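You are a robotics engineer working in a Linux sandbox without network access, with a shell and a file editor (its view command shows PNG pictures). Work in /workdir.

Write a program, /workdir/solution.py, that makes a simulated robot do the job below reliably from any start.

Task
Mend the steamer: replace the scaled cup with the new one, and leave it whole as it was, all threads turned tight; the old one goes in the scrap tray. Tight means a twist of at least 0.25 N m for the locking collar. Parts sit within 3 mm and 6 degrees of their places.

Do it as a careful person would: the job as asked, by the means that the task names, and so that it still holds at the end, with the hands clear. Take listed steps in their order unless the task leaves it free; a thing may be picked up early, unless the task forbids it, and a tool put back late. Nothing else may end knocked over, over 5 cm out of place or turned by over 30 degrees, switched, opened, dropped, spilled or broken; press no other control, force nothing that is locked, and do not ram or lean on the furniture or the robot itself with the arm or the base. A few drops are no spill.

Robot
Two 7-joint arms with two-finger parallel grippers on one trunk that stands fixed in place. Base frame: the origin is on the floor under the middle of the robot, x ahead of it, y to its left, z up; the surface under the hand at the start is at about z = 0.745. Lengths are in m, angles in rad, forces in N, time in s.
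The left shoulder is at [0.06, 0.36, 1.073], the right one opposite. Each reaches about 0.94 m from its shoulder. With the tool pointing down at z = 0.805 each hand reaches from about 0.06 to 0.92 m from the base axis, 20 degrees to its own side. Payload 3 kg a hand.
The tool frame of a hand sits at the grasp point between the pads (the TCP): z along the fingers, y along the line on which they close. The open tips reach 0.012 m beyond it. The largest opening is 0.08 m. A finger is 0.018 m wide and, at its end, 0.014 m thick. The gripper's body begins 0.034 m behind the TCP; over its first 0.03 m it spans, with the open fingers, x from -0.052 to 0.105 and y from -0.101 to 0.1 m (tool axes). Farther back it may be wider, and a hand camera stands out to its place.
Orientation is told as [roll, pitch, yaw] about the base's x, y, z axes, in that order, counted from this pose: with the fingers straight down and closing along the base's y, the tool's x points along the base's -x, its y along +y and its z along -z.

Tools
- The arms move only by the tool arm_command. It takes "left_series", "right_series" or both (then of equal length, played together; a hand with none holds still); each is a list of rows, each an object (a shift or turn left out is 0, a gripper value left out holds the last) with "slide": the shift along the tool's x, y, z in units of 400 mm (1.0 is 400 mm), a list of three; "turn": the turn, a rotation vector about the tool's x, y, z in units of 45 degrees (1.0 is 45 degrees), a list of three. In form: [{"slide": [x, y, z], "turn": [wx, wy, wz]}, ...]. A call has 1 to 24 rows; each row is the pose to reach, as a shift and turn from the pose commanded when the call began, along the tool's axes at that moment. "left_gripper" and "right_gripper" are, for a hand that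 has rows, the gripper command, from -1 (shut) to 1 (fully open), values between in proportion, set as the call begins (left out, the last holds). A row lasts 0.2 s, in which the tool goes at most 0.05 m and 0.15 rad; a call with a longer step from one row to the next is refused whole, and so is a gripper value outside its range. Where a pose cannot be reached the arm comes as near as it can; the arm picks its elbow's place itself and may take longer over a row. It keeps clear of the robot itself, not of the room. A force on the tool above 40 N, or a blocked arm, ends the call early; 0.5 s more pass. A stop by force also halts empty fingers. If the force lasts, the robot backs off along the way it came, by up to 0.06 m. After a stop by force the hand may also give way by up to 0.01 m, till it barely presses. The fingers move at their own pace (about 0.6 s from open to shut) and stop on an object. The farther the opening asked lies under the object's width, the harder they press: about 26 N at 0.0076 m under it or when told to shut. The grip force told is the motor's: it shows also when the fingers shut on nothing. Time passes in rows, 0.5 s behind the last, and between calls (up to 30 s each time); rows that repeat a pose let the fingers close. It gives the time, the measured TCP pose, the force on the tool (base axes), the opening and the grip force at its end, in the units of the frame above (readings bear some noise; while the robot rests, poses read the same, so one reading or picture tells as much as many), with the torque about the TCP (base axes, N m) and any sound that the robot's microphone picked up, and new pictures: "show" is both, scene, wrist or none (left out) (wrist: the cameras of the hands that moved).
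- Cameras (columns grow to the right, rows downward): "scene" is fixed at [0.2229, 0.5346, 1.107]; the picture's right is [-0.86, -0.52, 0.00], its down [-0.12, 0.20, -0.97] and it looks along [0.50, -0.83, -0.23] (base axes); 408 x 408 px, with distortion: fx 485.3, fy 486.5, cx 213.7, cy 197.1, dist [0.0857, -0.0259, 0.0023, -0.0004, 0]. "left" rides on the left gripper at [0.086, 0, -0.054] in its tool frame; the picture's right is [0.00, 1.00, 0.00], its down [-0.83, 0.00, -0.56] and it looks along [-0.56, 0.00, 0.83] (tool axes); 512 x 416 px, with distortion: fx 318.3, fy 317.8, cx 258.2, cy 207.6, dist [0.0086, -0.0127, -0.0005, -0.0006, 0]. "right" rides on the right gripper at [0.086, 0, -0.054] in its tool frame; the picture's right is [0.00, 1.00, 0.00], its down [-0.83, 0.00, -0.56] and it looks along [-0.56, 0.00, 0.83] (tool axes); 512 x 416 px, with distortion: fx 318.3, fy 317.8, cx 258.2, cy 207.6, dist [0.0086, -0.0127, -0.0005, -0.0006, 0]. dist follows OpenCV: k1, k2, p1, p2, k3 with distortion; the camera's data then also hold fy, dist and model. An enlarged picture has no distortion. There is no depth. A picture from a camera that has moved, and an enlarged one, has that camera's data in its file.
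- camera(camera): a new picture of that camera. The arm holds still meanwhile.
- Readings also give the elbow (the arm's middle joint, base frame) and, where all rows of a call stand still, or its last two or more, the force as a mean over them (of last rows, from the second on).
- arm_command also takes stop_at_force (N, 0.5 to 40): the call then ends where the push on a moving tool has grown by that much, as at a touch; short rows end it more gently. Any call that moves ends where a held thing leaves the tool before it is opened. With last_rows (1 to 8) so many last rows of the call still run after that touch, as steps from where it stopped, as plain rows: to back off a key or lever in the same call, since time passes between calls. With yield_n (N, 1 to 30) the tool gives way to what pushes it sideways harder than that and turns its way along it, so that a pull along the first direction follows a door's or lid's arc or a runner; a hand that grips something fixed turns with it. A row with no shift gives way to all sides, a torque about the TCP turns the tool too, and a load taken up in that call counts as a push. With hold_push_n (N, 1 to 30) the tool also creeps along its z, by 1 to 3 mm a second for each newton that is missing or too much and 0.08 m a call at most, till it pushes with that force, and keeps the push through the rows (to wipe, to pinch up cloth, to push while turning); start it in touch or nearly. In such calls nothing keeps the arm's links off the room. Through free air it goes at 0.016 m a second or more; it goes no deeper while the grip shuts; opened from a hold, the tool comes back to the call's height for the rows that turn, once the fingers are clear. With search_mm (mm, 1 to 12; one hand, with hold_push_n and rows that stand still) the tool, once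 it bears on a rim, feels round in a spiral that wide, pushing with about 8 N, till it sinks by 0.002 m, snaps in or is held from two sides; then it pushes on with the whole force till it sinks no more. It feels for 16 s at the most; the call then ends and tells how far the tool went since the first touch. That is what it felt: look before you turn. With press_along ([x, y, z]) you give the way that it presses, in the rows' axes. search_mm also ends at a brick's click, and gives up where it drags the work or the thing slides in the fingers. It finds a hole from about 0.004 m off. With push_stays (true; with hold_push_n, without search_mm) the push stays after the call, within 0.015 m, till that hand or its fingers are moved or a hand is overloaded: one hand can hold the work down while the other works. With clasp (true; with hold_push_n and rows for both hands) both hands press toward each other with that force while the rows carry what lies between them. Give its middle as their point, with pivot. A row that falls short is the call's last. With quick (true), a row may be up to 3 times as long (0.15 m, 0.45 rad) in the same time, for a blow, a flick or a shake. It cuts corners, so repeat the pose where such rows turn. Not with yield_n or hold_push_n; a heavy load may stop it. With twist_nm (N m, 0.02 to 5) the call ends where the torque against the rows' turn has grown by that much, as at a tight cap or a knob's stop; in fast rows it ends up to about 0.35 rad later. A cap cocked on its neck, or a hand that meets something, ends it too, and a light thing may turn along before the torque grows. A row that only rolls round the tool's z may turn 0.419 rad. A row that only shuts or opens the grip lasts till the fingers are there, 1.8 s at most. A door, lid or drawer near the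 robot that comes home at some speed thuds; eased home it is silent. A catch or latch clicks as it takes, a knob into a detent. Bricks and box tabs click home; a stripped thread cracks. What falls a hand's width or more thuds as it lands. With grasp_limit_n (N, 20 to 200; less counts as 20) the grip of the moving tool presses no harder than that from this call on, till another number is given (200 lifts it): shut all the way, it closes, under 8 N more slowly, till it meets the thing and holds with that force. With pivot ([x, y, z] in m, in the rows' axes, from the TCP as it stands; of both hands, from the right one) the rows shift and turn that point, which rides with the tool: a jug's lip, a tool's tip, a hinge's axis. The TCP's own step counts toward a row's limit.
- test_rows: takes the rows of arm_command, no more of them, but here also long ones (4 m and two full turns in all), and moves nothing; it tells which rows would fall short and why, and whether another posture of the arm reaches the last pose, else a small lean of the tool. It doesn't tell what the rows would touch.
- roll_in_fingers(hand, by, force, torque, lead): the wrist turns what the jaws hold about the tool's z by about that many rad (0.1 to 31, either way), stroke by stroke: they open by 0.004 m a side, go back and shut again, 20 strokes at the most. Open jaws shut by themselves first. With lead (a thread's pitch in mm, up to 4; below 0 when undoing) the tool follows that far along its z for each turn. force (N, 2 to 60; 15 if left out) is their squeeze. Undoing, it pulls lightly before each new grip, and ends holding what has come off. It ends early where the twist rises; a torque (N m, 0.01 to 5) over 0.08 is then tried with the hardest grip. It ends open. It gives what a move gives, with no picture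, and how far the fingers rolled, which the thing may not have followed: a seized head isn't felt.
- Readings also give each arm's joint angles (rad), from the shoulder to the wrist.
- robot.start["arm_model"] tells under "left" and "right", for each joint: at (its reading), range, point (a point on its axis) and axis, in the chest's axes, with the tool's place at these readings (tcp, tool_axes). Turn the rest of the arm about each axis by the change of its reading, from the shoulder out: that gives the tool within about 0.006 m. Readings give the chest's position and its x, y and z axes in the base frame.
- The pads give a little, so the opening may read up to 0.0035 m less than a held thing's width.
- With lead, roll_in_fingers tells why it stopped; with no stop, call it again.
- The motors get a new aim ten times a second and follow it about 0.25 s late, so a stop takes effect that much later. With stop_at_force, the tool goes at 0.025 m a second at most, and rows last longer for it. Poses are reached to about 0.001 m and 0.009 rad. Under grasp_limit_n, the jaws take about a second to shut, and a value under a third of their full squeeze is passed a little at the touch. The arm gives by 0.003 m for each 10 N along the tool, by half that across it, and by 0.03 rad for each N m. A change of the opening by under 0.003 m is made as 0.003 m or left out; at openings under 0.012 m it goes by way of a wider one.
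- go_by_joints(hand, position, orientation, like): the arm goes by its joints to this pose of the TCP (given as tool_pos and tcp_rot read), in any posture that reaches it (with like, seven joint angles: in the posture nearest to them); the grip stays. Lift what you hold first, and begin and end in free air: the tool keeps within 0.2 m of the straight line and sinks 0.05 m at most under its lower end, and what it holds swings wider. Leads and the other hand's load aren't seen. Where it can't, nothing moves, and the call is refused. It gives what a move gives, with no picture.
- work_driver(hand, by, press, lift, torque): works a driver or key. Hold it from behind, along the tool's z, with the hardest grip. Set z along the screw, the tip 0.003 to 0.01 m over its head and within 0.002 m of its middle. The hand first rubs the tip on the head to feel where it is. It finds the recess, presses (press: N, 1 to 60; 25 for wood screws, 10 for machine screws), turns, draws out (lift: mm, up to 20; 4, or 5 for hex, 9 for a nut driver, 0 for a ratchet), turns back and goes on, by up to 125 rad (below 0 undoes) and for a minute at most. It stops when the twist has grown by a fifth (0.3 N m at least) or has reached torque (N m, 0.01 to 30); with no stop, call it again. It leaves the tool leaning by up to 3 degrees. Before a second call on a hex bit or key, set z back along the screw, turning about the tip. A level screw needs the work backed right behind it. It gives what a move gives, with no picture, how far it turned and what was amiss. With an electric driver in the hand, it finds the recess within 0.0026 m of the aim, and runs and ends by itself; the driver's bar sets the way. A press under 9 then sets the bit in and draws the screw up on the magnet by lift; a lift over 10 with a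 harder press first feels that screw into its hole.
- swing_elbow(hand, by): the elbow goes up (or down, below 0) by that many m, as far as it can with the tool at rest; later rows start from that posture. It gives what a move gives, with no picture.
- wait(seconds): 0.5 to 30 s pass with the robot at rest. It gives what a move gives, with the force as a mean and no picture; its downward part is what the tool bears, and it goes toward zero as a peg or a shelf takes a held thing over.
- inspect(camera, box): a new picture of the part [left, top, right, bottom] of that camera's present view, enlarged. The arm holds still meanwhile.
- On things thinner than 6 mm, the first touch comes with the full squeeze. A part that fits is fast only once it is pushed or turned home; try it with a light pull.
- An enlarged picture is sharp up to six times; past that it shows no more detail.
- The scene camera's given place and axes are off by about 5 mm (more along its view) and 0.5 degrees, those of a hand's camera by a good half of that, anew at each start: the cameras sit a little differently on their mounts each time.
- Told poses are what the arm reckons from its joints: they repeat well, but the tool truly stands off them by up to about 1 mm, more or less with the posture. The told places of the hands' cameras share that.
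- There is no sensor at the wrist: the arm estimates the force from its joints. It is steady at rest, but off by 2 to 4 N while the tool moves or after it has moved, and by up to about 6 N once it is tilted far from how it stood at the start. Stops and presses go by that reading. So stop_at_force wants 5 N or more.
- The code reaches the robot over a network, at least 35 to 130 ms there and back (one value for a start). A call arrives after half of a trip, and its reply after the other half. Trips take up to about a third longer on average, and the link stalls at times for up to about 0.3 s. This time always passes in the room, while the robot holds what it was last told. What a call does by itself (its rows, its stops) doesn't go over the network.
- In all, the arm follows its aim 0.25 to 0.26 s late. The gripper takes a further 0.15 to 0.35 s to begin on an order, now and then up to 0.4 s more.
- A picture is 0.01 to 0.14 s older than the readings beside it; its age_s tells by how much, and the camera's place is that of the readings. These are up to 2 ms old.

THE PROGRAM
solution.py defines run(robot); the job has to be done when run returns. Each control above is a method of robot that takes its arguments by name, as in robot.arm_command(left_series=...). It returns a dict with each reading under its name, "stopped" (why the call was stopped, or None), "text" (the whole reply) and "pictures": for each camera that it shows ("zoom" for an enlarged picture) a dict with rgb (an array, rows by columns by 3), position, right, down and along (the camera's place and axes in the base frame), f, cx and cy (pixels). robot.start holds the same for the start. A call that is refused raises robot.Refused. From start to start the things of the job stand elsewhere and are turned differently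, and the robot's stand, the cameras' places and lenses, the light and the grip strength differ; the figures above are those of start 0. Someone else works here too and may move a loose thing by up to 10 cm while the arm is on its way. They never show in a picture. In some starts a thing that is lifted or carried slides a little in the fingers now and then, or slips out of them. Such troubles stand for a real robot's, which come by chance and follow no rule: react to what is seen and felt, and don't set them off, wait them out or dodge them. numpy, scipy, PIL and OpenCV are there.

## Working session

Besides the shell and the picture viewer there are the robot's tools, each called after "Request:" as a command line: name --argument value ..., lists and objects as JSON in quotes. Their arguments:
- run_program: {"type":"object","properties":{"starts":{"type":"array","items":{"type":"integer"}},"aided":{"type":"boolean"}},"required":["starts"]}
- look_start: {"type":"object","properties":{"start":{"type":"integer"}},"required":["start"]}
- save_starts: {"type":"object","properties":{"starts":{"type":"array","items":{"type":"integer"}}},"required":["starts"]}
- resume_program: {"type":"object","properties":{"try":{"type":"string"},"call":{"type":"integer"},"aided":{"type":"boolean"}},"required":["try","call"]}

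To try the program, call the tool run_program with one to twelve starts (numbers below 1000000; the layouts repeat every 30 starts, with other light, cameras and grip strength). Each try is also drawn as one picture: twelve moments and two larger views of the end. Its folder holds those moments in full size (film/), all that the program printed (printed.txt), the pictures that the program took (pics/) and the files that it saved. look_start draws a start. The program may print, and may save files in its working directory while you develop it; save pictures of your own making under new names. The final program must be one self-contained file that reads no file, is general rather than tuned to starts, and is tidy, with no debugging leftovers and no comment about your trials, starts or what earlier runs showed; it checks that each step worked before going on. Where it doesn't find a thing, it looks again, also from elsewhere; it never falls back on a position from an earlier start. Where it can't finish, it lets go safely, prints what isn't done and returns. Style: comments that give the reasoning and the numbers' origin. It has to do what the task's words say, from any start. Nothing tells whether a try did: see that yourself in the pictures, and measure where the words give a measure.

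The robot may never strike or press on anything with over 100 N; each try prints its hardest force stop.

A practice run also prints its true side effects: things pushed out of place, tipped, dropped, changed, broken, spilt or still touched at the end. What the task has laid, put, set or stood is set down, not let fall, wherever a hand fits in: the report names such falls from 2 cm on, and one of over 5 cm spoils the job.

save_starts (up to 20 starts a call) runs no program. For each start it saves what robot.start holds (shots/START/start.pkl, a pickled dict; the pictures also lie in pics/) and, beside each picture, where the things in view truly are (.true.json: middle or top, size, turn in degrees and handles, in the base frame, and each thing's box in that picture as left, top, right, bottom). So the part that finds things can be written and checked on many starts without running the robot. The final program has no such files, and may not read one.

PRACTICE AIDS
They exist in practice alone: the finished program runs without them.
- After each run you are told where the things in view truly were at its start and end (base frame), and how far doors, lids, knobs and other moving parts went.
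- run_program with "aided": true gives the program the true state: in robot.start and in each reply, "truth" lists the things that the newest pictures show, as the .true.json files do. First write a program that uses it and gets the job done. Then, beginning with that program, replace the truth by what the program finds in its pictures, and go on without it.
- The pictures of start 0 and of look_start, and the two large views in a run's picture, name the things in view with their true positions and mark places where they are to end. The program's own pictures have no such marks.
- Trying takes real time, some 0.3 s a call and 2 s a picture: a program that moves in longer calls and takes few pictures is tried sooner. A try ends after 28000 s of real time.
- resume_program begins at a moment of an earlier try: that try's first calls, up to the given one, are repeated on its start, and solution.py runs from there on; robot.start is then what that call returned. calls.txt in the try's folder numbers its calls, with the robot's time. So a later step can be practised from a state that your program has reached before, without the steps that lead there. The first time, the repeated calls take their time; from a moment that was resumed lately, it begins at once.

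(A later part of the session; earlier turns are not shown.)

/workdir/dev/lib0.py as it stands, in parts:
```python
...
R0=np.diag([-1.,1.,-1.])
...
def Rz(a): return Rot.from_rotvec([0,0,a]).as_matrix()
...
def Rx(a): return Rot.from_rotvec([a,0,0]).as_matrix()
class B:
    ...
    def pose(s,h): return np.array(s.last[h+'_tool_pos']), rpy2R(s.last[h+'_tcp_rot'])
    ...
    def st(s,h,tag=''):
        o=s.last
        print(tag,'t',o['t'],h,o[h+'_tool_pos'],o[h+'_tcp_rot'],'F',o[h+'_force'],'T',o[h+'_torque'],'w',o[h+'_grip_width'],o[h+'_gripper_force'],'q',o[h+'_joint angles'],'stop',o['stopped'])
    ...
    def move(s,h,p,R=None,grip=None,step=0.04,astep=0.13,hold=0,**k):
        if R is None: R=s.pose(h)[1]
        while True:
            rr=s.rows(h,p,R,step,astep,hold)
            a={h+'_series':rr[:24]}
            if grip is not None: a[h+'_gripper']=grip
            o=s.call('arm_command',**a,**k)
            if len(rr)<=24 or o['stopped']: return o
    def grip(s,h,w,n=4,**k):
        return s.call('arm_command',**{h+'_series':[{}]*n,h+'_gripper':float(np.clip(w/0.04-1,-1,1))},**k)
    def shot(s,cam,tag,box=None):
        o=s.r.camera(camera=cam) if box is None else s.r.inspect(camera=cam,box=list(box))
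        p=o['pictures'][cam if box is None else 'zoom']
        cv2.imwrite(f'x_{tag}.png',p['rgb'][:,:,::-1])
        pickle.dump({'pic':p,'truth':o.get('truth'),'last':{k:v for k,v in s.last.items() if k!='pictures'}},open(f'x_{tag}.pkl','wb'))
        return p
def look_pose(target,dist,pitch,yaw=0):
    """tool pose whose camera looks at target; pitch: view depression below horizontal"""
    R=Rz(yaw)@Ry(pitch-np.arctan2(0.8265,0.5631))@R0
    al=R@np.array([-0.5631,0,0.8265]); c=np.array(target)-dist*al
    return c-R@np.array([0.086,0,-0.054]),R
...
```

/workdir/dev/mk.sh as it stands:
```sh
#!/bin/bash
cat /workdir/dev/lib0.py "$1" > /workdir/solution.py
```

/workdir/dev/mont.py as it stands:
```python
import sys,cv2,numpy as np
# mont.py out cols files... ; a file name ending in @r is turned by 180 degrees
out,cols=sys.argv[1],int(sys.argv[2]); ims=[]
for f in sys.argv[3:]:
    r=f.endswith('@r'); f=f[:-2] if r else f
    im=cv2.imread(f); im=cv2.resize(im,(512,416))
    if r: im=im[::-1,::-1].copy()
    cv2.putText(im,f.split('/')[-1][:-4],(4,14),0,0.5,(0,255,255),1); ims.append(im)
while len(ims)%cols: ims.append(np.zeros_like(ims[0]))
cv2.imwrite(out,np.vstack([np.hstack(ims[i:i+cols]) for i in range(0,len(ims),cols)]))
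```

View /workdir/runs/004_start12/film.png

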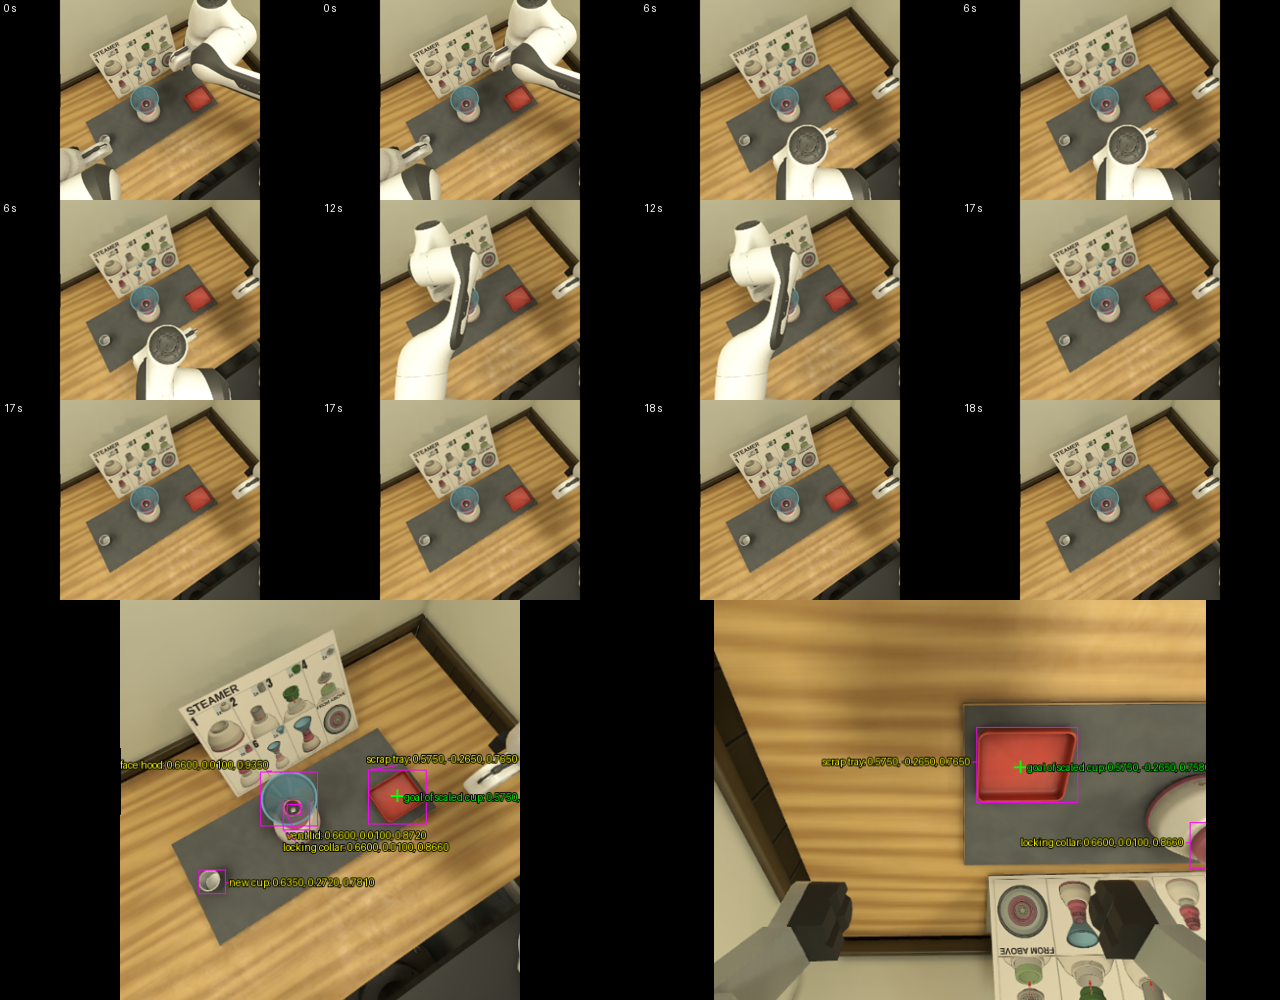

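```bash
cd /workdir; cat >> dev/lib0.py <<'E'
def tr(o,names=None):
    for t in o.get('truth') or []:
        if 'centre' in t and (names is None or any(n in t['name'] for n in names)): print('    ',t['name'],t['centre'],t['size'],t['yaw'],t.get('tilt'),t['foot_top_z'])
def extra(o):
    L=[l for l in o['text'].split('\n') if not l.startswith(('left_','right_','chest','t:','truth'))]
    print('   >>',' | '.join(L)[:600])
E
cat > dev/e2.py <<'E'
def run(robot):
    b=B(robot)
    S=np.array([0.66,0.01,0.754])
    p,R=look_pose(S+[0,0,0.13],0.3,0.45,0.9)
    b.move('right',[0.5,-0.25,1.1],R0)
    b.move('right',p,R); b.st('right')
    a=np.radians(26.6)
    R=Rx(-a)@R0
    g=S+[0,0.0535,0.208]
    b.move('left',g-0.08*R[:,2],R,grip=-0.2); b.st('left')
    b.shot('left','a0')
    o=b.move('left',g,R,step=0.02,stop_at_force=10); b.st('left'); extra(o)
    b.shot('left','a1'); b.shot('right','a1r')
    o=b.grip('left',0,6); b.st('left'); extra(o)
    b.shot('right','a2r')
    for i in range(6):
        o=b.move('left',b.pose('left')[0]+[0,0,0.004],R,step=0.002,hold=2); b.st('left'); extra(o)
        o=robot.camera(camera='right'); tr(o,['hood','base','collar'])
    b.shot('right','a3r')
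    o=b.move('left',b.pose('left')[0]+[0,0,0.04],R,step=0.01,hold=2); b.st('left'); extra(o)
    b.shot('right','a4r'); b.shot('left','a4')
    o=robot.camera(camera='right'); tr(o)
E
dev/mk.sh dev/e2.py
```

```text
(no output)
```

Request:
run_program --starts '[12]' --aided true

```text
start 12: the program ran to its end; ended at 24 s after 26 calls; force stops 0; side effects: st hood is still touched; picture: runs/005_start12/film.png
truly, at the start (base frame, m): new cup middle [0.635, 0.272, 0.781], turned -37.0 degrees; vent lid middle [0.66, 0.01, 0.872], turned -90.0 degrees; locking collar middle [0.66, 0.01, 0.866], turned -90.0 degrees; face hood middle [0.66, 0.01, 0.935], turned -90.0 degrees; scrap top [0.575, -0.265, 0.758], turned -90.0 degrees; scrap tray middle [0.575, -0.265, 0.765], turned -90.0 degrees; steamer base middle [0.66, 0.01, 0.796], turned -90.0 degrees; leaflet middle [0.915, -0.09, 0.878], turned -89.0 degrees; grey work board middle [0.64, -0.01, 0.749], turned -90.0 degrees
truly, at the end (base frame, m): new cup middle [0.635, 0.272, 0.781], turned -37.0 degrees; vent lid middle [0.66, 0.01, 0.872], turned -90.0 degrees; locking collar middle [0.66, 0.01, 0.866], turned -90.0 degrees; face hood middle [0.66, 0.011, 0.997], turned -90.0 degrees; steamer base middle [0.66, 0.01, 0.796], turned -90.0 degrees; grey work board middle [0.64, -0.01, 0.749], turned -90.0 degrees; scrap tray middle [0.575, -0.265, 0.765], turned -90.0 degrees; leaflet middle [0.915, -0.09, 0.878], turned -89.0 degrees
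 [0.124, 0.124, 0.089] -90.0 2 [0.899, 0.992]
     steamer base [0.66, 0.01, 0.796] [0.128, 0.128, 0.085] -90.0 0 [0.754, 0.839]
 t 18.1 left [0.66, 0.0635, 0.9779] [-0.464, 0.002, -0.003] F [0.5, 1.0, -0.7] T [0.14, 0.04, -0.06] w 0.0027 35.9 q [0.197, 0.4, 0.204, 1.841, 0.503, 0.796, 0.04] stop None
   >> left joints allow a turn about the tool's z of: [4.538, -2.094]
     locking collar [0.66, 0.01, 0.866] [0.074, 0.074, 0.073] -90.0 0 [0.829, 0.902]
     face hood [0.66, 0.01, 0.949] [0.124, 0.124, 0.089] -90.0 2 [0.903, 0.996]
     steamer base [0.66, 0.01, 0.796] [0.128, 0.128, 0.085] -90.0 0 [0.754, 0.839]
 t 19.7 left [0.6601, 0.0633, 0.9818] [-0.471, 0.0, 0.003] F [0.3, -1.2, -0.2] T [0.36, 0.03, 0.01] w 0.0027 35.7 q [0.195, 0.393, 0.206, 1.845, 0.51, 0.796, 0.04] stop None
   >> left joints allow a turn about the tool's z of: [4.538, -2.094]
     locking collar [0.66, 0.01, 0.866] [0.074, 0.074, 0.073] -90.0 0 [0.829, 0.902]
     face hood [0.66, 0.01, 0.954] [0.124, 0.124, 0.089] -90.0 2 [0.907, 1.0]
     steamer base [0.66, 0.01, 0.796] [0.128, 0.128, 0.085] -90.0 0 [0.754, 0.839]
 t 21.3 left [0.6599, 0.0637, 0.9861] [-0.463, -0.005, 0.002] F [0.5, 0.4, 0.4] T [0.28, 0.02, -0.05] w 0.0027 36.0 q [0.199, 0.386, 0.202, 1.843, 0.497, 0.799, 0.052] stop None
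   >> left joints allow a turn about the tool's z of: [4.538, -2.094]
     locking collar [0.66, 0.01, 0.866] [0.074, 0.074, 0.073] -90.0 0 [0.829, 0.902]
     face hood [0.66, 0.01, 0.957] [0.124, 0.124, 0.089] -90.0 2 [0.91, 1.004]
     steamer base [0.66, 0.01, 0.796] [0.128, 0.128, 0.085] -90.0 0 [0.754, 0.839]
 t 23.4 left [0.6607, 0.0643, 1.0259] [-0.464, 0.007, 0.003] F [1.1, 1.1, 0.7] T [0.16, 0.13, -0.13] w 0.0027 36.0 q [0.194, 0.34, 0.197, 1.803, 0.478, 0.89, 0.096] stop None
   >> left joints allow a turn about the tool's z of: [4.538, -2.094]
     new cup [0.635, 0.272, 0.781] [0.052, 0.052, 0.054] -37.0 0 [0.754, 0.808]
     vent lid [0.66, 0.01, 0.872] [0.05, 0.05, 0.027] -90.0 0 [0.859, 0.886]
     locking collar [0.66, 0.01, 0.866] [0.074, 0.074, 0.073] -90.0 0 [0.829, 0.902]
     face hood [0.66, 0.011, 0.997] [0.124, 0.124, 0.089] -90.0 2 [0.95, 1.044]
     steamer base [0.66, 0.01, 0.796] [0.128, 0.128, 0.085] -90.0 0 [0.754, 0.839]
     grey work board [0.64, -0.01, 0.749] [0.68, 0.3, 0.009] -90.0 0 [0.745, 0.754]
     scrap tray [0.575, -0.265, 0.765] [0.13, 0.11, 0.022] -90.0 0 [0.754, 0.776]
     leaflet [0.915, -0.09, 0.878] [0.42, 0.193, 0.265] -89.0 0 [0.745, 1.01]
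```

```bash
cd /workdir; d=runs/005_start12; head -22 $d/printed.txt | cut -c1-260; python3 dev/mont.py dev/m.png 3 $d/x_a0.png@r $d/x_a1.png@r $d/x_a4.png@r $d/x_a1r.png@r $d/x_a2r.png@r $d/x_a4r.png@r
```

```text
 t 3.5 right [0.5549, -0.1223, 1.0102] [-0.002, -0.518, 0.897] F [-1.6, -1.3, 1.1] T [0.2, -0.16, 0.13] w 0.08 0.0 q [0.501, -0.049, -0.037, 2.443, 0.668, 0.337, -1.023] stop None
 t 5.5 left [0.6602, 0.099, 1.0335] [-0.463, 0.005, 0.004] F [0.5, 0.6, 0.8] T [0.12, 0.08, 0.04] w 0.0325 0.1 q [0.154, 0.297, 0.18, 1.84, 0.492, 0.922, 0.042] stop None
 t 9.3 left [0.66, 0.0638, 0.9617] [-0.468, -0.002, -0.003] F [0.6, 0.4, 2.4] T [0.27, -0.01, -0.04] w 0.0325 0.0 q [0.195, 0.422, 0.208, 1.852, 0.515, 0.763, 0.017] stop None
   >> left joints allow a turn about the tool's z of: [4.538, -2.094]
 t 11.6 left [0.6602, 0.0642, 0.9617] [-0.475, -0.002, -0.003] F [0.8, 2.2, 1.9] T [0.02, 0.0, -0.03] w 0.0027 35.8 q [0.19, 0.422, 0.211, 1.854, 0.524, 0.761, 0.009] stop None
   >> left joints allow a turn about the tool's z of: [4.538, -2.094]
 t 13.2 left [0.6604, 0.063, 0.9658] [-0.457, -0.003, -0.004] F [-0.4, -0.6, 2.6] T [0.18, -0.02, 0.07] w 0.0027 36.7 q [0.202, 0.417, 0.202, 1.848, 0.499, 0.77, 0.033] stop None
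   >> left joints allow a turn about the tool's z of: [4.538, -2.094] | heard: pop
     locking collar [0.66, 0.01, 0.866] [0.074, 0.074, 0.073] -90.0 0 [0.829, 0.902]
     face hood [0.66, 0.009, 0.938] [0.124, 0.124, 0.089] -90.0 2 [0.891, 0.984]
     steamer base [0.66, 0.01, 0.796] [0.128, 0.128, 0.085] -90.0 0 [0.754, 0.839]
 t 14.9 left [0.66, 0.0633, 0.9697] [-0.457, -0.003, 0.005] F [0.5, -0.2, 0.2] T [0.19, 0.07, -0.11] w 0.0027 35.8 q [0.202, 0.408, 0.202, 1.852, 0.501, 0.77, 0.044] stop None
   >> left joints allow a turn about the tool's z of: [4.538, -2.094]
     locking collar [0.66, 0.01, 0.866] [0.074, 0.074, 0.073] -90.0 0 [0.829, 0.902]
     face hood [0.66, 0.01, 0.941] [0.124, 0.124, 0.089] -90.0 2 [0.894, 0.988]
     steamer base [0.66, 0.01, 0.796] [0.128, 0.128, 0.085] -90.0 0 [0.754, 0.839]
 t 16.5 left [0.6602, 0.0636, 0.9738] [-0.464, 0.002, -0.003] F [1.4, 0.4, 0.7] T [0.23, 0.08, -0.15] w 0.0027 36.0 q [0.197, 0.407, 0.204, 1.843, 0.504, 0.789, 0.037] stop None
   >> left joints allow a turn about the tool's z of: [4.538, -2.094]
     locking collar [0.66, 0.01, 0.866] [0.074, 0.074, 0.073] -90.0 0 [0.829, 0.902]
     face hood [0.66, 0.01, 0.945] [0.124, 0.124, 0.089] -90.0 2 [0.899, 0.992]
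     steamer base [0.66, 0.01, 0.796] [0.128, 0.128, 0.085] -90.0 0 [0.754, 0.839]
 t 18.1 left [0.66, 0.0635, 0.9779] [-0.464, 0.002, -0.003] F [0.5, 1.0, -0.7] T [0.14, 0.04, -0.06] w 0.0027 35.9 q [0.197, 0.4, 0.204, 1.841, 0.503, 0.796, 0.04] stop None
```

View /workdir/dev/m.png

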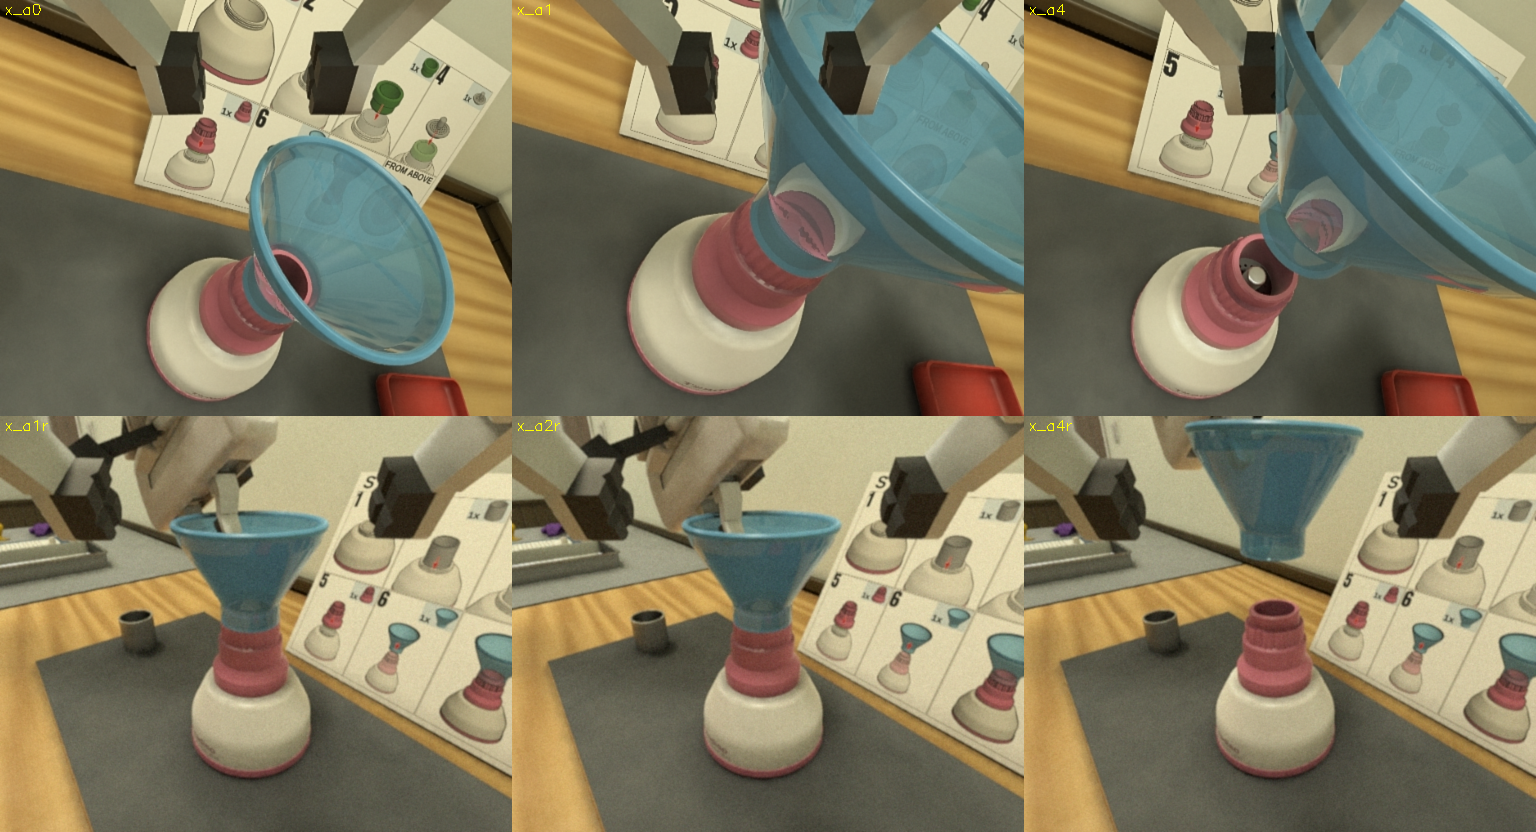

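```bash
cd /workdir; cat > dev/e3.py <<'E'
def run(robot):
    b=B(robot)
    S=np.array([0.66,0.01,0.754])
    a=np.radians(26.6)
    R=Rx(-a)@R0
    g=S+[0,0.0535,0.208]
    o=b.move('left',g+[0,0,0.02],R,step=0.02); b.st('left'); extra(o)
    for dz in [0.01,0.006,0.003,0.001,0,-0.001,-0.002,-0.003,-0.004]:
        o=b.move('left',g+[0,0,dz],R,step=0.003,hold=2,stop_at_force=25); b.st('left',dz); extra(o)
        o=robot.camera(camera='right'); tr(o,['hood','base'])
    b.shot('right','b1r')
    o=b.grip('left',0.03,4); b.st('left'); extra(o)
    o=robot.camera(camera='right'); tr(o,['hood','base'])
    b.move('left',g,R)
    o=b.grip('left',0,6); b.st('left'); extra(o)
    o=b.move('left',g+[0,0,0.02],R,step=0.004,hold=2); b.st('left'); extra(o)
    o=b.move('left',g+[0,0,0.05],R); b.st('left'); extra(o)
    o=b.move('left',g+[-0.2,0.25,0.05],R); b.st('left'); extra(o)
    o=b.move('left',g+[-0.2,0.25,-0.13],R); b.st('left'); extra(o)
    o=b.move('left',g+[-0.2,0.25,-0.15],R,step=0.003,stop_at_force=5); b.st('left'); extra(o)
    o=b.grip('left',0.03,4); b.st('left'); extra(o)
    o=b.move('left',b.pose('left')[0]-0.1*R[:,2]); b.st('left'); extra(o)
    b.shot('left','b2');o=robot.camera(camera='left'); tr(o,['hood'])
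    b.move('left',[0.5,0.3,1.1],R0)
    b.move('right',S+[-0.05,-0.05,0.27],R0,grip=1)
    b.move('right',S+[0,0,0.2],R0,grip=1); b.st('right')
    b.shot('right','b3')
    p,R=look_pose(S+[0,0,0.1],0.3,0.45,-1.3)
    b.move('left',p,R); b.st('left')
    o=b.move('right',S+[0,0,0.128],R0,step=0.02,stop_at_force=8); b.st('right'); extra(o)
    b.shot('right','b4'); b.shot('left','b4l')
    o=b.grip('right',0,6); b.st('right'); extra(o)
    for i in range(3):
        o=b.move('right',S+[0,0,0.128],Rz(0.1*(i+1))@R0,astep=0.05,hold=2); b.st('right'); extra(o)
        o=robot.camera(camera='left'); tr(o,['collar','base'])
E
dev/mk.sh dev/e3.py
```

```text
(no output)
```

Request:
resume_program --try "005_start12" --call 26 --aided true

```text
start 12: the program ran to its end; ended at 73 s after 48 calls; force stops 0; side effects: st collar is still touched; picture: runs/006_start12/film.png
truly, at the start (base frame, m): new cup middle [0.635, 0.272, 0.781], turned -37.0 degrees; vent lid middle [0.66, 0.01, 0.872], turned -90.0 degrees; locking collar middle [0.66, 0.01, 0.866], turned -90.0 degrees; face hood middle [0.66, 0.01, 0.935], turned -90.0 degrees; scrap top [0.575, -0.265, 0.758], turned -90.0 degrees; scrap tray middle [0.575, -0.265, 0.765], turned -90.0 degrees; steamer base middle [0.66, 0.01, 0.796], turned -90.0 degrees; leaflet middle [0.915, -0.09, 0.878], turned -89.0 degrees; grey work board middle [0.64, -0.01, 0.749], turned -90.0 degrees
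truly, at the end (base frame, m): locking collar middle [0.657, 0.01, 0.866], turned -73.0 degrees; face hood middle [0.462, 0.271, 0.789], turned -92.0 degrees; scrap top [0.575, -0.265, 0.758], turned -90.0 degrees; steamer base middle [0.657, 0.01, 0.797], turned -77.0 degrees; grey work board middle [0.64, -0.01, 0.749], turned -90.0 degrees; leaflet middle [0.915, -0.09, 0.878], turned -89.0 degrees; scrap tray middle [0.575, -0.265, 0.765], turned -90.0 degrees
p None
   >> left joints allow a turn about the tool's z of: [2.793, -2.967]
 t 54.7 left [0.4605, 0.3585, 0.9008] [-0.459, 0.005, 0.0] F [0.4, -0.3, -0.1] T [0.3, -0.11, -0.05] w 0.0302 0.1 q [-0.052, -0.065, -0.068, 2.648, 0.693, 0.75, -0.679] stop None
   >> left joints allow a turn about the tool's z of: [2.967, -2.618]
     face hood [0.462, 0.271, 0.789] [0.124, 0.124, 0.089] -92.0 0 [0.745, 0.834]
 t 60.0 right [0.6598, 0.0117, 0.9552] [0.003, 0.002, 0.002] F [-1.3, 0.8, 1.3] T [-0.06, -0.19, 0.04] w 0.08 0.0 q [0.567, 0.597, -0.017, 1.513, 0.017, 1.033, 0.543] stop None
 t 62.9 left [0.6154, 0.1722, 0.9806] [0.0, -0.522, -1.299] F [1.4, 1.9, -0.3] T [0.02, 0.11, 0.07] w 0.0302 0.0 q [0.136, 0.148, 0.124, 2.204, 0.752, 0.653, -1.62] stop None
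 t 66.3 right [0.6601, 0.0099, 0.8813] [0.0, -0.006, 0.002] F [-0.5, 0.4, 1.4] T [0.01, -0.14, 0.2] w 0.08 0.1 q [0.567, 0.691, -0.017, 1.557, 0.01, 0.89, 0.545] stop None
   >> right joints allow a turn about the tool's z of: [1.92, -4.538]
 t 68.6 right [0.66, 0.0104, 0.882] [-0.002, -0.006, 0.002] F [-1.1, 1.3, 1.7] T [-0.05, -0.25, 0.19] w 0.059 36.1 q [0.569, 0.691, -0.019, 1.553, 0.01, 0.894, 0.546] stop None
   >> right joints allow a turn about the tool's z of: [1.92, -4.538]
 t 69.9 right [0.6608, 0.0082, 0.8821] [-0.002, 0.004, 0.092] F [-0.8, -2.8, 1.4] T [-0.02, 0.01, 0.01] w 0.059 36.1 q [0.55, 0.693, 0.0, 1.548, 0.0, 0.904, 0.457] stop None
   >> right joints allow a turn about the tool's z of: [1.92, -4.538]
     locking collar [0.66, 0.008, 0.866] [0.074, 0.074, 0.073] -85.0 0 [0.829, 0.902]
     steamer base [0.66, 0.008, 0.796] [0.128, 0.128, 0.085] -87.0 0 [0.754, 0.839]
 t 71.6 right [0.6601, 0.0116, 0.8821] [0.0, -0.004, 0.202] F [3.7, 1.2, 1.3] T [0.03, -0.11, -0.02] w 0.059 36.4 q [0.539, 0.693, 0.019, 1.55, -0.017, 0.897, 0.363] stop None
   >> right joints allow a turn about the tool's z of: [2.094, -4.363]
     locking collar [0.659, 0.011, 0.866] [0.074, 0.074, 0.073] -79.0 0 [0.829, 0.902]
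     steamer base [0.659, 0.011, 0.797] [0.128, 0.128, 0.085] -82.0 0 [0.754, 0.839]
 t 73.0 right [0.6581, 0.0103, 0.8823] [0.002, 0.003, 0.305] F [-3.7, 1.1, 1.2] T [0.02, -0.09, -0.05] w 0.059 36.3 q [0.52, 0.689, 0.042, 1.555, -0.03, 0.901, 0.265] stop None
   >> right joints allow a turn about the tool's z of: [2.269, -4.363]
     locking collar [0.657, 0.01, 0.866] [0.074, 0.074, 0.073] -73.0 0 [0.829, 0.903]
     steamer base [0.657, 0.01, 0.797] [0.128, 0.128, 0.085] -77.0 0 [0.754, 0.839]
```

```bash
cd /workdir; d=runs/006_start12; grep -v "joints allow.*\]$" $d/printed.txt | head -60 | sed 's/ q \[.*\] stop/ stop/' | cut -c1-220; python3 dev/mont.py dev/m.png 3 $d/x_b1r.png@r $d/x_b2.png@r $d/x_b3.png@r $d/x_b4.png@r $d/x_b4l.png@r
```

```text
 t 24.8 left [0.6598, 0.0631, 0.9825] [-0.468, -0.002, -0.005] F [1.8, 1.0, 1.2] T [0.3, 0.09, -0.12] w 0.0027 36.3 stop None
0.01 t 26.6 left [0.6602, 0.0634, 0.9715] [-0.462, -0.003, 0.0] F [-0.3, 1.0, 1.3] T [0.16, 0.0, 0.06] w 0.0027 35.9 stop None
     face hood [0.66, 0.01, 0.943] [0.124, 0.124, 0.089] -90.0 2 [0.896, 0.99]
     steamer base [0.66, 0.01, 0.796] [0.128, 0.128, 0.085] -90.0 0 [0.754, 0.839]
0.006 t 28.0 left [0.6597, 0.0636, 0.9685] [-0.462, -0.003, 0.0] F [-0.3, 0.3, 1.3] T [0.22, -0.02, -0.02] w 0.0027 36.1 stop None
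     face hood [0.66, 0.01, 0.94] [0.124, 0.124, 0.089] -90.0 2 [0.893, 0.987]
     steamer base [0.66, 0.01, 0.796] [0.128, 0.128, 0.085] -90.0 0 [0.754, 0.839]
0.003 t 29.4 left [0.66, 0.0633, 0.9652] [-0.467, 0.005, 0.002] F [-0.4, -1.1, 1.9] T [0.3, -0.17, 0.05] w 0.0027 36.1 stop None
     face hood [0.66, 0.01, 0.937] [0.124, 0.124, 0.089] -90.0 1 [0.891, 0.984]
     steamer base [0.66, 0.01, 0.796] [0.128, 0.128, 0.085] -90.0 0 [0.754, 0.839]
0.001 t 30.6 left [0.6603, 0.0637, 0.9636] [-0.468, 0.001, 0.002] F [-0.9, 1.1, 3.6] T [-0.07, -0.03, 0.01] w 0.0027 36.6 stop None
     face hood [0.66, 0.009, 0.936] [0.124, 0.124, 0.089] -90.0 1 [0.891, 0.982]
     steamer base [0.66, 0.01, 0.796] [0.128, 0.128, 0.085] -90.0 0 [0.754, 0.839]
0 t 31.8 left [0.6604, 0.0639, 0.9632] [-0.47, 0.001, 0.002] F [-0.9, 1.6, 3.9] T [-0.16, -0.05, 0.0] w 0.0027 36.2 stop None
     face hood [0.66, 0.009, 0.936] [0.124, 0.124, 0.089] -90.0 0 [0.891, 0.981]
     steamer base [0.66, 0.01, 0.796] [0.128, 0.128, 0.085] -90.0 0 [0.754, 0.839]
-0.001 t 33.0 left [0.6605, 0.0642, 0.9628] [-0.464, -0.001, -0.005] F [0.8, 3.9, 7.2] T [-0.36, 0.13, 0.05] w 0.003 36.0 stop None
     face hood [0.66, 0.01, 0.936] [0.124, 0.124, 0.089] -90.0 0 [0.891, 0.981]
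     steamer base [0.66, 0.01, 0.796] [0.128, 0.128, 0.085] -90.0 0 [0.754, 0.839]
-0.002 t 34.2 left [0.6602, 0.0643, 0.9626] [-0.466, -0.003, -0.003] F [1.5, 4.4, 12.4] T [-0.22, 0.24, -0.04] w 0.003 36.3 stop None
     face hood [0.66, 0.01, 0.936] [0.124, 0.124, 0.089] -90.0 0 [0.891, 0.981]
     steamer base [0.66, 0.01, 0.796] [0.128, 0.128, 0.085] -90.0 0 [0.754, 0.839]
-0.003 t 35.7 left [0.6602, 0.064, 0.9619] [-0.47, -0.004, 0.003] F [-2.0, 6.9, 17.3] T [-0.1, 0.21, -0.18] w 0.003 36.3 stop None
     face hood [0.66, 0.009, 0.936] [0.124, 0.124, 0.089] -90.0 0 [0.891, 0.98]
     steamer base [0.66, 0.01, 0.796] [0.128, 0.128, 0.085] -90.0 0 [0.754, 0.839]
-0.004 t 37.1 left [0.6608, 0.0639, 0.9614] [-0.465, -0.002, 0.003] F [-4.6, 6.2, 23.1] T [-0.09, 0.03, -0.11] w 0.003 35.8 stop None
     face hood [0.661, 0.01, 0.935] [0.124, 0.124, 0.089] -90.0 0 [0.89, 0.979]
     steamer base [0.66, 0.01, 0.796] [0.128, 0.128, 0.085] -90.0 0 [0.754, 0.839]
 t 39.8 left [0.6611, 0.0643, 0.9624] [-0.471, -0.004, 0.003] F [1.0, 2.8, 1.0] T [-0.01, 0.09, -0.12] w 0.0297 0.0 stop None
     face hood [0.661, 0.011, 0.935] [0.124, 0.124, 0.089] -90.0 0 [0.89, 0.979]
     steamer base [0.66, 0.01, 0.796] [0.128, 0.128, 0.085] -90.0 0 [0.754, 0.839]
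 t 42.8 left [0.658, 0.0577, 0.9508] [-0.455, 0.008, 0.0] F [1.2, -6.6, 6.6] T [-0.12, -0.2, 0.11] w 0.004 36.1 stop None
 t 45.3 left [0.6597, 0.066, 0.9792] [-0.445, 0.005, 0.0] F [-0.3, 0.0, -0.1] T [0.25, 0.07, -0.08] w 0.0032 36.3 stop None
 t 46.2 left [0.6595, 0.0637, 1.0122] [-0.464, -0.003, 0.0] F [-1.0, 0.4, 1.9] T [0.32, -0.06, -0.07] w 0.0032 36.1 stop None
 t 48.3 left [0.4609, 0.313, 1.0105] [-0.466, -0.002, 0.0] F [-0.2, 0.8, 1.7] T [0.2, 0.09, 0.13] w 0.0032 36.4 stop None
 t 49.9 left [0.4587, 0.3141, 0.8324] [-0.466, -0.002, 0.0] F [1.0, 0.4, 0.3] T [0.19, -0.01, 0.03] w 0.0032 36.3 stop None
 t 51.8 left [0.4602, 0.313, 0.8119] [-0.466, -0.002, 0.0] F [0.3, -0.3, -0.1] T [0.27, 0.03, 0.01] w 0.0032 35.5 stop None
 t 53.6 left [0.4604, 0.3129, 0.812] [-0.461, 0.005, 0.0] F [-0.3, 0.0, 0.9] T [0.32, 0.12, -0.04] w 0.0302 0.2 stop None
 t 54.7 left [0.4605, 0.3585, 0.9008] [-0.459, 0.005, 0.0] F [0.4, -0.3, -0.1] T [0.3, -0.11, -0.05] w 0.0302 0.1 stop None
     face hood [0.462, 0.271, 0.789] [0.124, 0.124, 0.089] -92.0 0 [0.745, 0.834]
 t 60.0 right [0.6598, 0.0117, 0.9552] [0.003, 0.002, 0.002] F [-1.3, 0.8, 1.3] T [-0.06, -0.19, 0.04] w 0.08 0.0 stop None
 t 62.9 left [0.6154, 0.1722, 0.9806] [0.0, -0.522, -1.299] F [1.4, 1.9, -0.3] T [0.02, 0.11, 0.07] w 0.0302 0.0 stop None
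 t 66.3 right [0.6601, 0.0099, 0.8813] [0.0, -0.006, 0.002] F [-0.5, 0.4, 1.4] T [0.01, -0.14, 0.2] w 0.08 0.1 stop None
 t 68.6 right [0.66, 0.0104, 0.882] [-0.002, -0.006, 0.002] F [-1.1, 1.3, 1.7] T [-0.05, -0.25, 0.19] w 0.059 36.1 stop None
 t 69.9 right [0.6608, 0.0082, 0.8821] [-0.002, 0.004, 0.092] F [-0.8, -2.8, 1.4] T [-0.02, 0.01, 0.01] w 0.059 36.1 stop None
     locking collar [0.66, 0.008, 0.866] [0.074, 0.074, 0.073] -85.0 0 [0.829, 0.902]
     steamer base [0.66, 0.008, 0.796] [0.128, 0.128, 0.085] -87.0 0 [0.754, 0.839]
 t 71.6 right [0.6601, 0.0116, 0.8821] [0.0, -0.004, 0.202] F [3.7, 1.2, 1.3] T [0.03, -0.11, -0.02] w 0.059 36.4 stop None
     locking collar [0.659, 0.011, 0.866] [0.074, 0.074, 0.073] -79.0 0 [0.829, 0.902]
     steamer base [0.659, 0.011, 0.797] [0.128, 0.128, 0.085] -82.0 0 [0.754, 0.839]
 t 73.0 right [0.6581, 0.0103, 0.8823] [0.002, 0.003, 0.305] F [-3.7, 1.1, 1.2] T [0.02, -0.09, -0.05] w 0.059 36.3 stop None
     locking collar [0.657, 0.01, 0.866] [0.074, 0.074, 0.073] -73.0 0 [0.829, 0.903]
     steamer base [0.657, 0.01, 0.797] [0.128, 0.128, 0.085] -77.0 0 [0.754, 0.839]
```

View /workdir/dev/m.png

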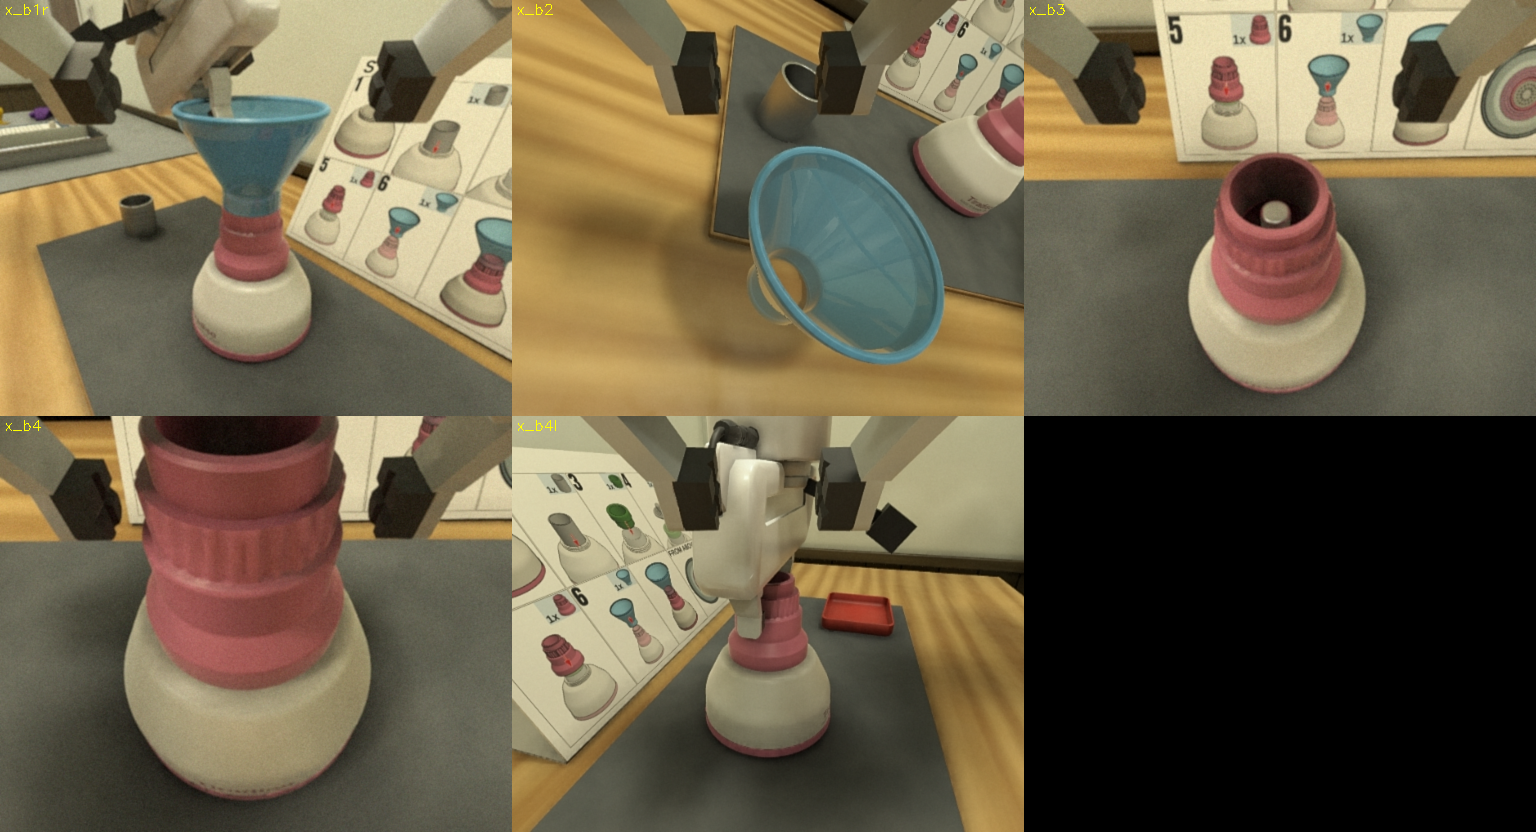

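```bash
cd /workdir; cat > dev/lib0.py <<'E'
import numpy as np, cv2, pickle, json
from scipy.spatial.transform import Rotation as Rot
R0=np.diag([-1.,1.,-1.])
def rpy2R(r): return Rot.from_euler('xyz',r).as_matrix()@R0
def R2rpy(R): return Rot.from_matrix(R@R0.T).as_euler('xyz')
def Rz(a): return Rot.from_rotvec([0,0,a]).as_matrix()
def Ry(a): return Rot.from_rotvec([0,a,0]).as_matrix()
def Rx(a): return Rot.from_rotvec([a,0,0]).as_matrix()
def fmt(v,n=4): return '['+' '.join(f'%.{n}f'%x for x in v)+']'
class B:
    def __init__(s,robot):
        s.r=robot; s.last=robot.start; s.n=0; s.cmd={h:s.pose(h) for h in('left','right')}; s.verbose=True
    def pose(s,h): return np.array(s.last[h+'_tool_pos']), rpy2R(s.last[h+'_tcp_rot'])
    def sync(s,h): s.cmd[h]=s.pose(h)
    def call(s,name,**k):
        o=getattr(s.r,name)(**k); s.n+=1
        if 'left_tool_pos' in o: s.last=o
        return o
    def st(s,h,tag=''):
        o=s.last
        L=[l for l in o['text'].split('\n') if not l.startswith(('left_','right_','chest','t:','truth','pictures')) and 'joints allow' not in l]
        e=s.pose(h)[0]-s.cmd[h][0]; ew=Rot.from_matrix(s.pose(h)[1]@s.cmd[h][1].T).as_rotvec()
        print(f'#{s.n}',tag,'t',o['t'],h[0],fmt(o[h+'_tool_pos']),fmt(o[h+'_tcp_rot'],3),'e',fmt(e*1e3,1),fmt(ew*1e3,0),'F',fmt(o[h+'_force'],1),'T',fmt(o[h+'_torque'],2),'w',o[h+'_grip_width'],o[h+'_gripper_force'],' | '.join(L)[:400])
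    def rows(s,h,p,R,step=0.04,astep=0.13,hold=0):
        p0,Ra=s.cmd[h]
        d=Ra.T@(np.array(p)-p0); w=Rot.from_matrix(Ra.T@R).as_rotvec()
        n=max(1,int(np.ceil(max(np.linalg.norm(d)/step,np.linalg.norm(w)/astep))))
        rr=[{'slide':(d*(i+1)/n/0.4).tolist(),'turn':(w*(i+1)/n/(np.pi/4)).tolist()} for i in range(n)]
        return rr+[rr[-1]]*hold
    def send(s,h,rr,tag='',grip=None,**k):
        a={h+'_series':rr}
        if grip is not None: a[h+'_gripper']=float(np.clip(grip/0.04-1,-1,1))
        o=s.call('arm_command',**a,**k)
        p0,Ra=s.cmd[h]; r=rr[-1]
        s.cmd[h]=(p0+Ra@np.array(r.get('slide',[0,0,0]))*0.4, Ra@Rot.from_rotvec(np.array(r.get('turn',[0,0,0]))*np.pi/4).as_matrix())
        if s.verbose: s.st(h,tag)
        if o['stopped']: s.sync(h)
        return o
    def move(s,h,p=None,R=None,grip=None,step=0.04,astep=0.13,hold=0,tag='',**k):
        if R is None: R=s.cmd[h][1]
        if p is None: p=s.cmd[h][0]
        while True:
            rr=s.rows(h,p,R,step,astep,hold)
            o=s.send(h,rr[:24],tag,grip,**k)
            if len(rr)<=24 or o['stopped']: return o
    def grip(s,h,w,n=1,tag='grip',**k):
        return s.send(h,[{}]*n,tag,w,**k)
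    def tr(s,cam,*names):
        o=s.r.camera(camera=cam); s.n+=1; tr(o,names or None); return {t['name']:t for t in o['truth']}
    def shot(s,cam,tag,box=None,names=()):
        o=s.r.camera(camera=cam) if box is None else s.r.inspect(camera=cam,box=list(box)); s.n+=1
        p=o['pictures'][cam if box is None else 'zoom']
        cv2.imwrite(f'x_{tag}.png',p['rgb'][:,:,::-1])
        pickle.dump({'pic':p,'truth':o.get('truth'),'last':{k:v for k,v in s.last.items() if k!='pictures'}},open(f'x_{tag}.pkl','wb'))
        if names: tr(o,None if names=='all' else names)
        s.T={t['name']:t for t in o.get('truth') or []}
        return p
def look_pose(target,dist,pitch,yaw=0):
    """tool pose whose camera looks at target; pitch: view depression below horizontal"""
    R=Rz(yaw)@Ry(pitch-np.arctan2(0.8265,0.5631))@R0
    al=R@np.array([-0.5631,0,0.8265]); c=np.array(target)-dist*al
    return c-R@np.array([0.086,0,-0.054]),R
def proj(p,X):
    d=np.atleast_2d(X)-p['position']; z=d@p['along']
    return np.c_[p['cx']+p['f']*(d@p['right'])/z, p['cy']+p.get('fy',p['f'])*(d@p['down'])/z]
def tr(o,names=None):
    for t in o.get('truth') or []:
        if 'centre' in t and (names is None or any(n in t['name'] for n in names)): print('       ',t['name'],t['centre'],t['size'] if names is None else '',t['yaw'],t.get('tilt'),t['foot_top_z'])
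E
cat > dev/e4.py <<'E'
def run(robot):
    b=B(robot)
    S=np.array([0.66,0.01,0.754])
    p,R=look_pose(S+[0,0,0.13],0.3,0.45,0.9)
    b.move('right',[0.5,-0.25,1.1],R0)
    b.move('right',p,R)
    a=np.radians(26.6)
    R=Rx(-a)@R0
    g=S+[0,0.0535,0.208]
    b.move('left',g-0.08*R[:,2],R,grip=0.032)
    for i in range(3): b.move('left',hold=2,tag='still')
    b.move('left',g,R,step=0.02)
    b.move('left',hold=2,tag='still')
    b.grip('left',0)
    b.tr('right','hood','base')
    for dz in (0.002,0.004,0.006,0.008):
        b.move('left',g+[0,0,dz],hold=2,tag='pull')
        b.tr('right','hood','base')
    b.move('left',g+[0,0,0.03],hold=2,tag='up')
    b.move('left',g+[0,0,0.003],step=0.01,hold=2,tag='down')
    b.move('left',g+[0,0,-0.015],step=0.002,stop_at_force=25,tag='push')
    b.tr('right','hood','base')
    b.move('left',hold=2,tag='still')
    b.move('left',g,hold=2,tag='back')
    b.tr('right','hood','base')
    for dz in (0.002,0.004,0.006,0.008):
        b.move('left',g+[0,0,dz],hold=2,tag='pull')
        b.tr('right','hood','base')
    b.move('left',g+[0,0,0.05],R)
    b.move('left',g+[-0.2,0.25,0.05],R)
    b.move('left',g+[-0.2,0.25,-0.135],R)
    b.move('left',g+[-0.2,0.25,-0.16],R,step=0.003,stop_at_force=5,tag='setdown')
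    b.grip('left',0.03)
    b.move('left',b.pose('left')[0]-0.1*R[:,2])
    b.move('left',[0.5,0.3,1.1],R0)
    b.move('right',S+[-0.05,-0.05,0.27],R0,grip=0.08)
    b.move('right',S+[0,0,0.2],Rz(-1.0)@R0)
    p,R=look_pose(S+[0,0,0.1],0.3,0.35,-1.3)
    b.move('left',p,R)
    b.tr('left','collar','base')
    b.move('right',S+[0,0,0.134],step=0.02,hold=1)
    b.grip('right',0)
    b.tr('left','collar','base')
E
dev/mk.sh dev/e4.py
```

```text
(no output)
```

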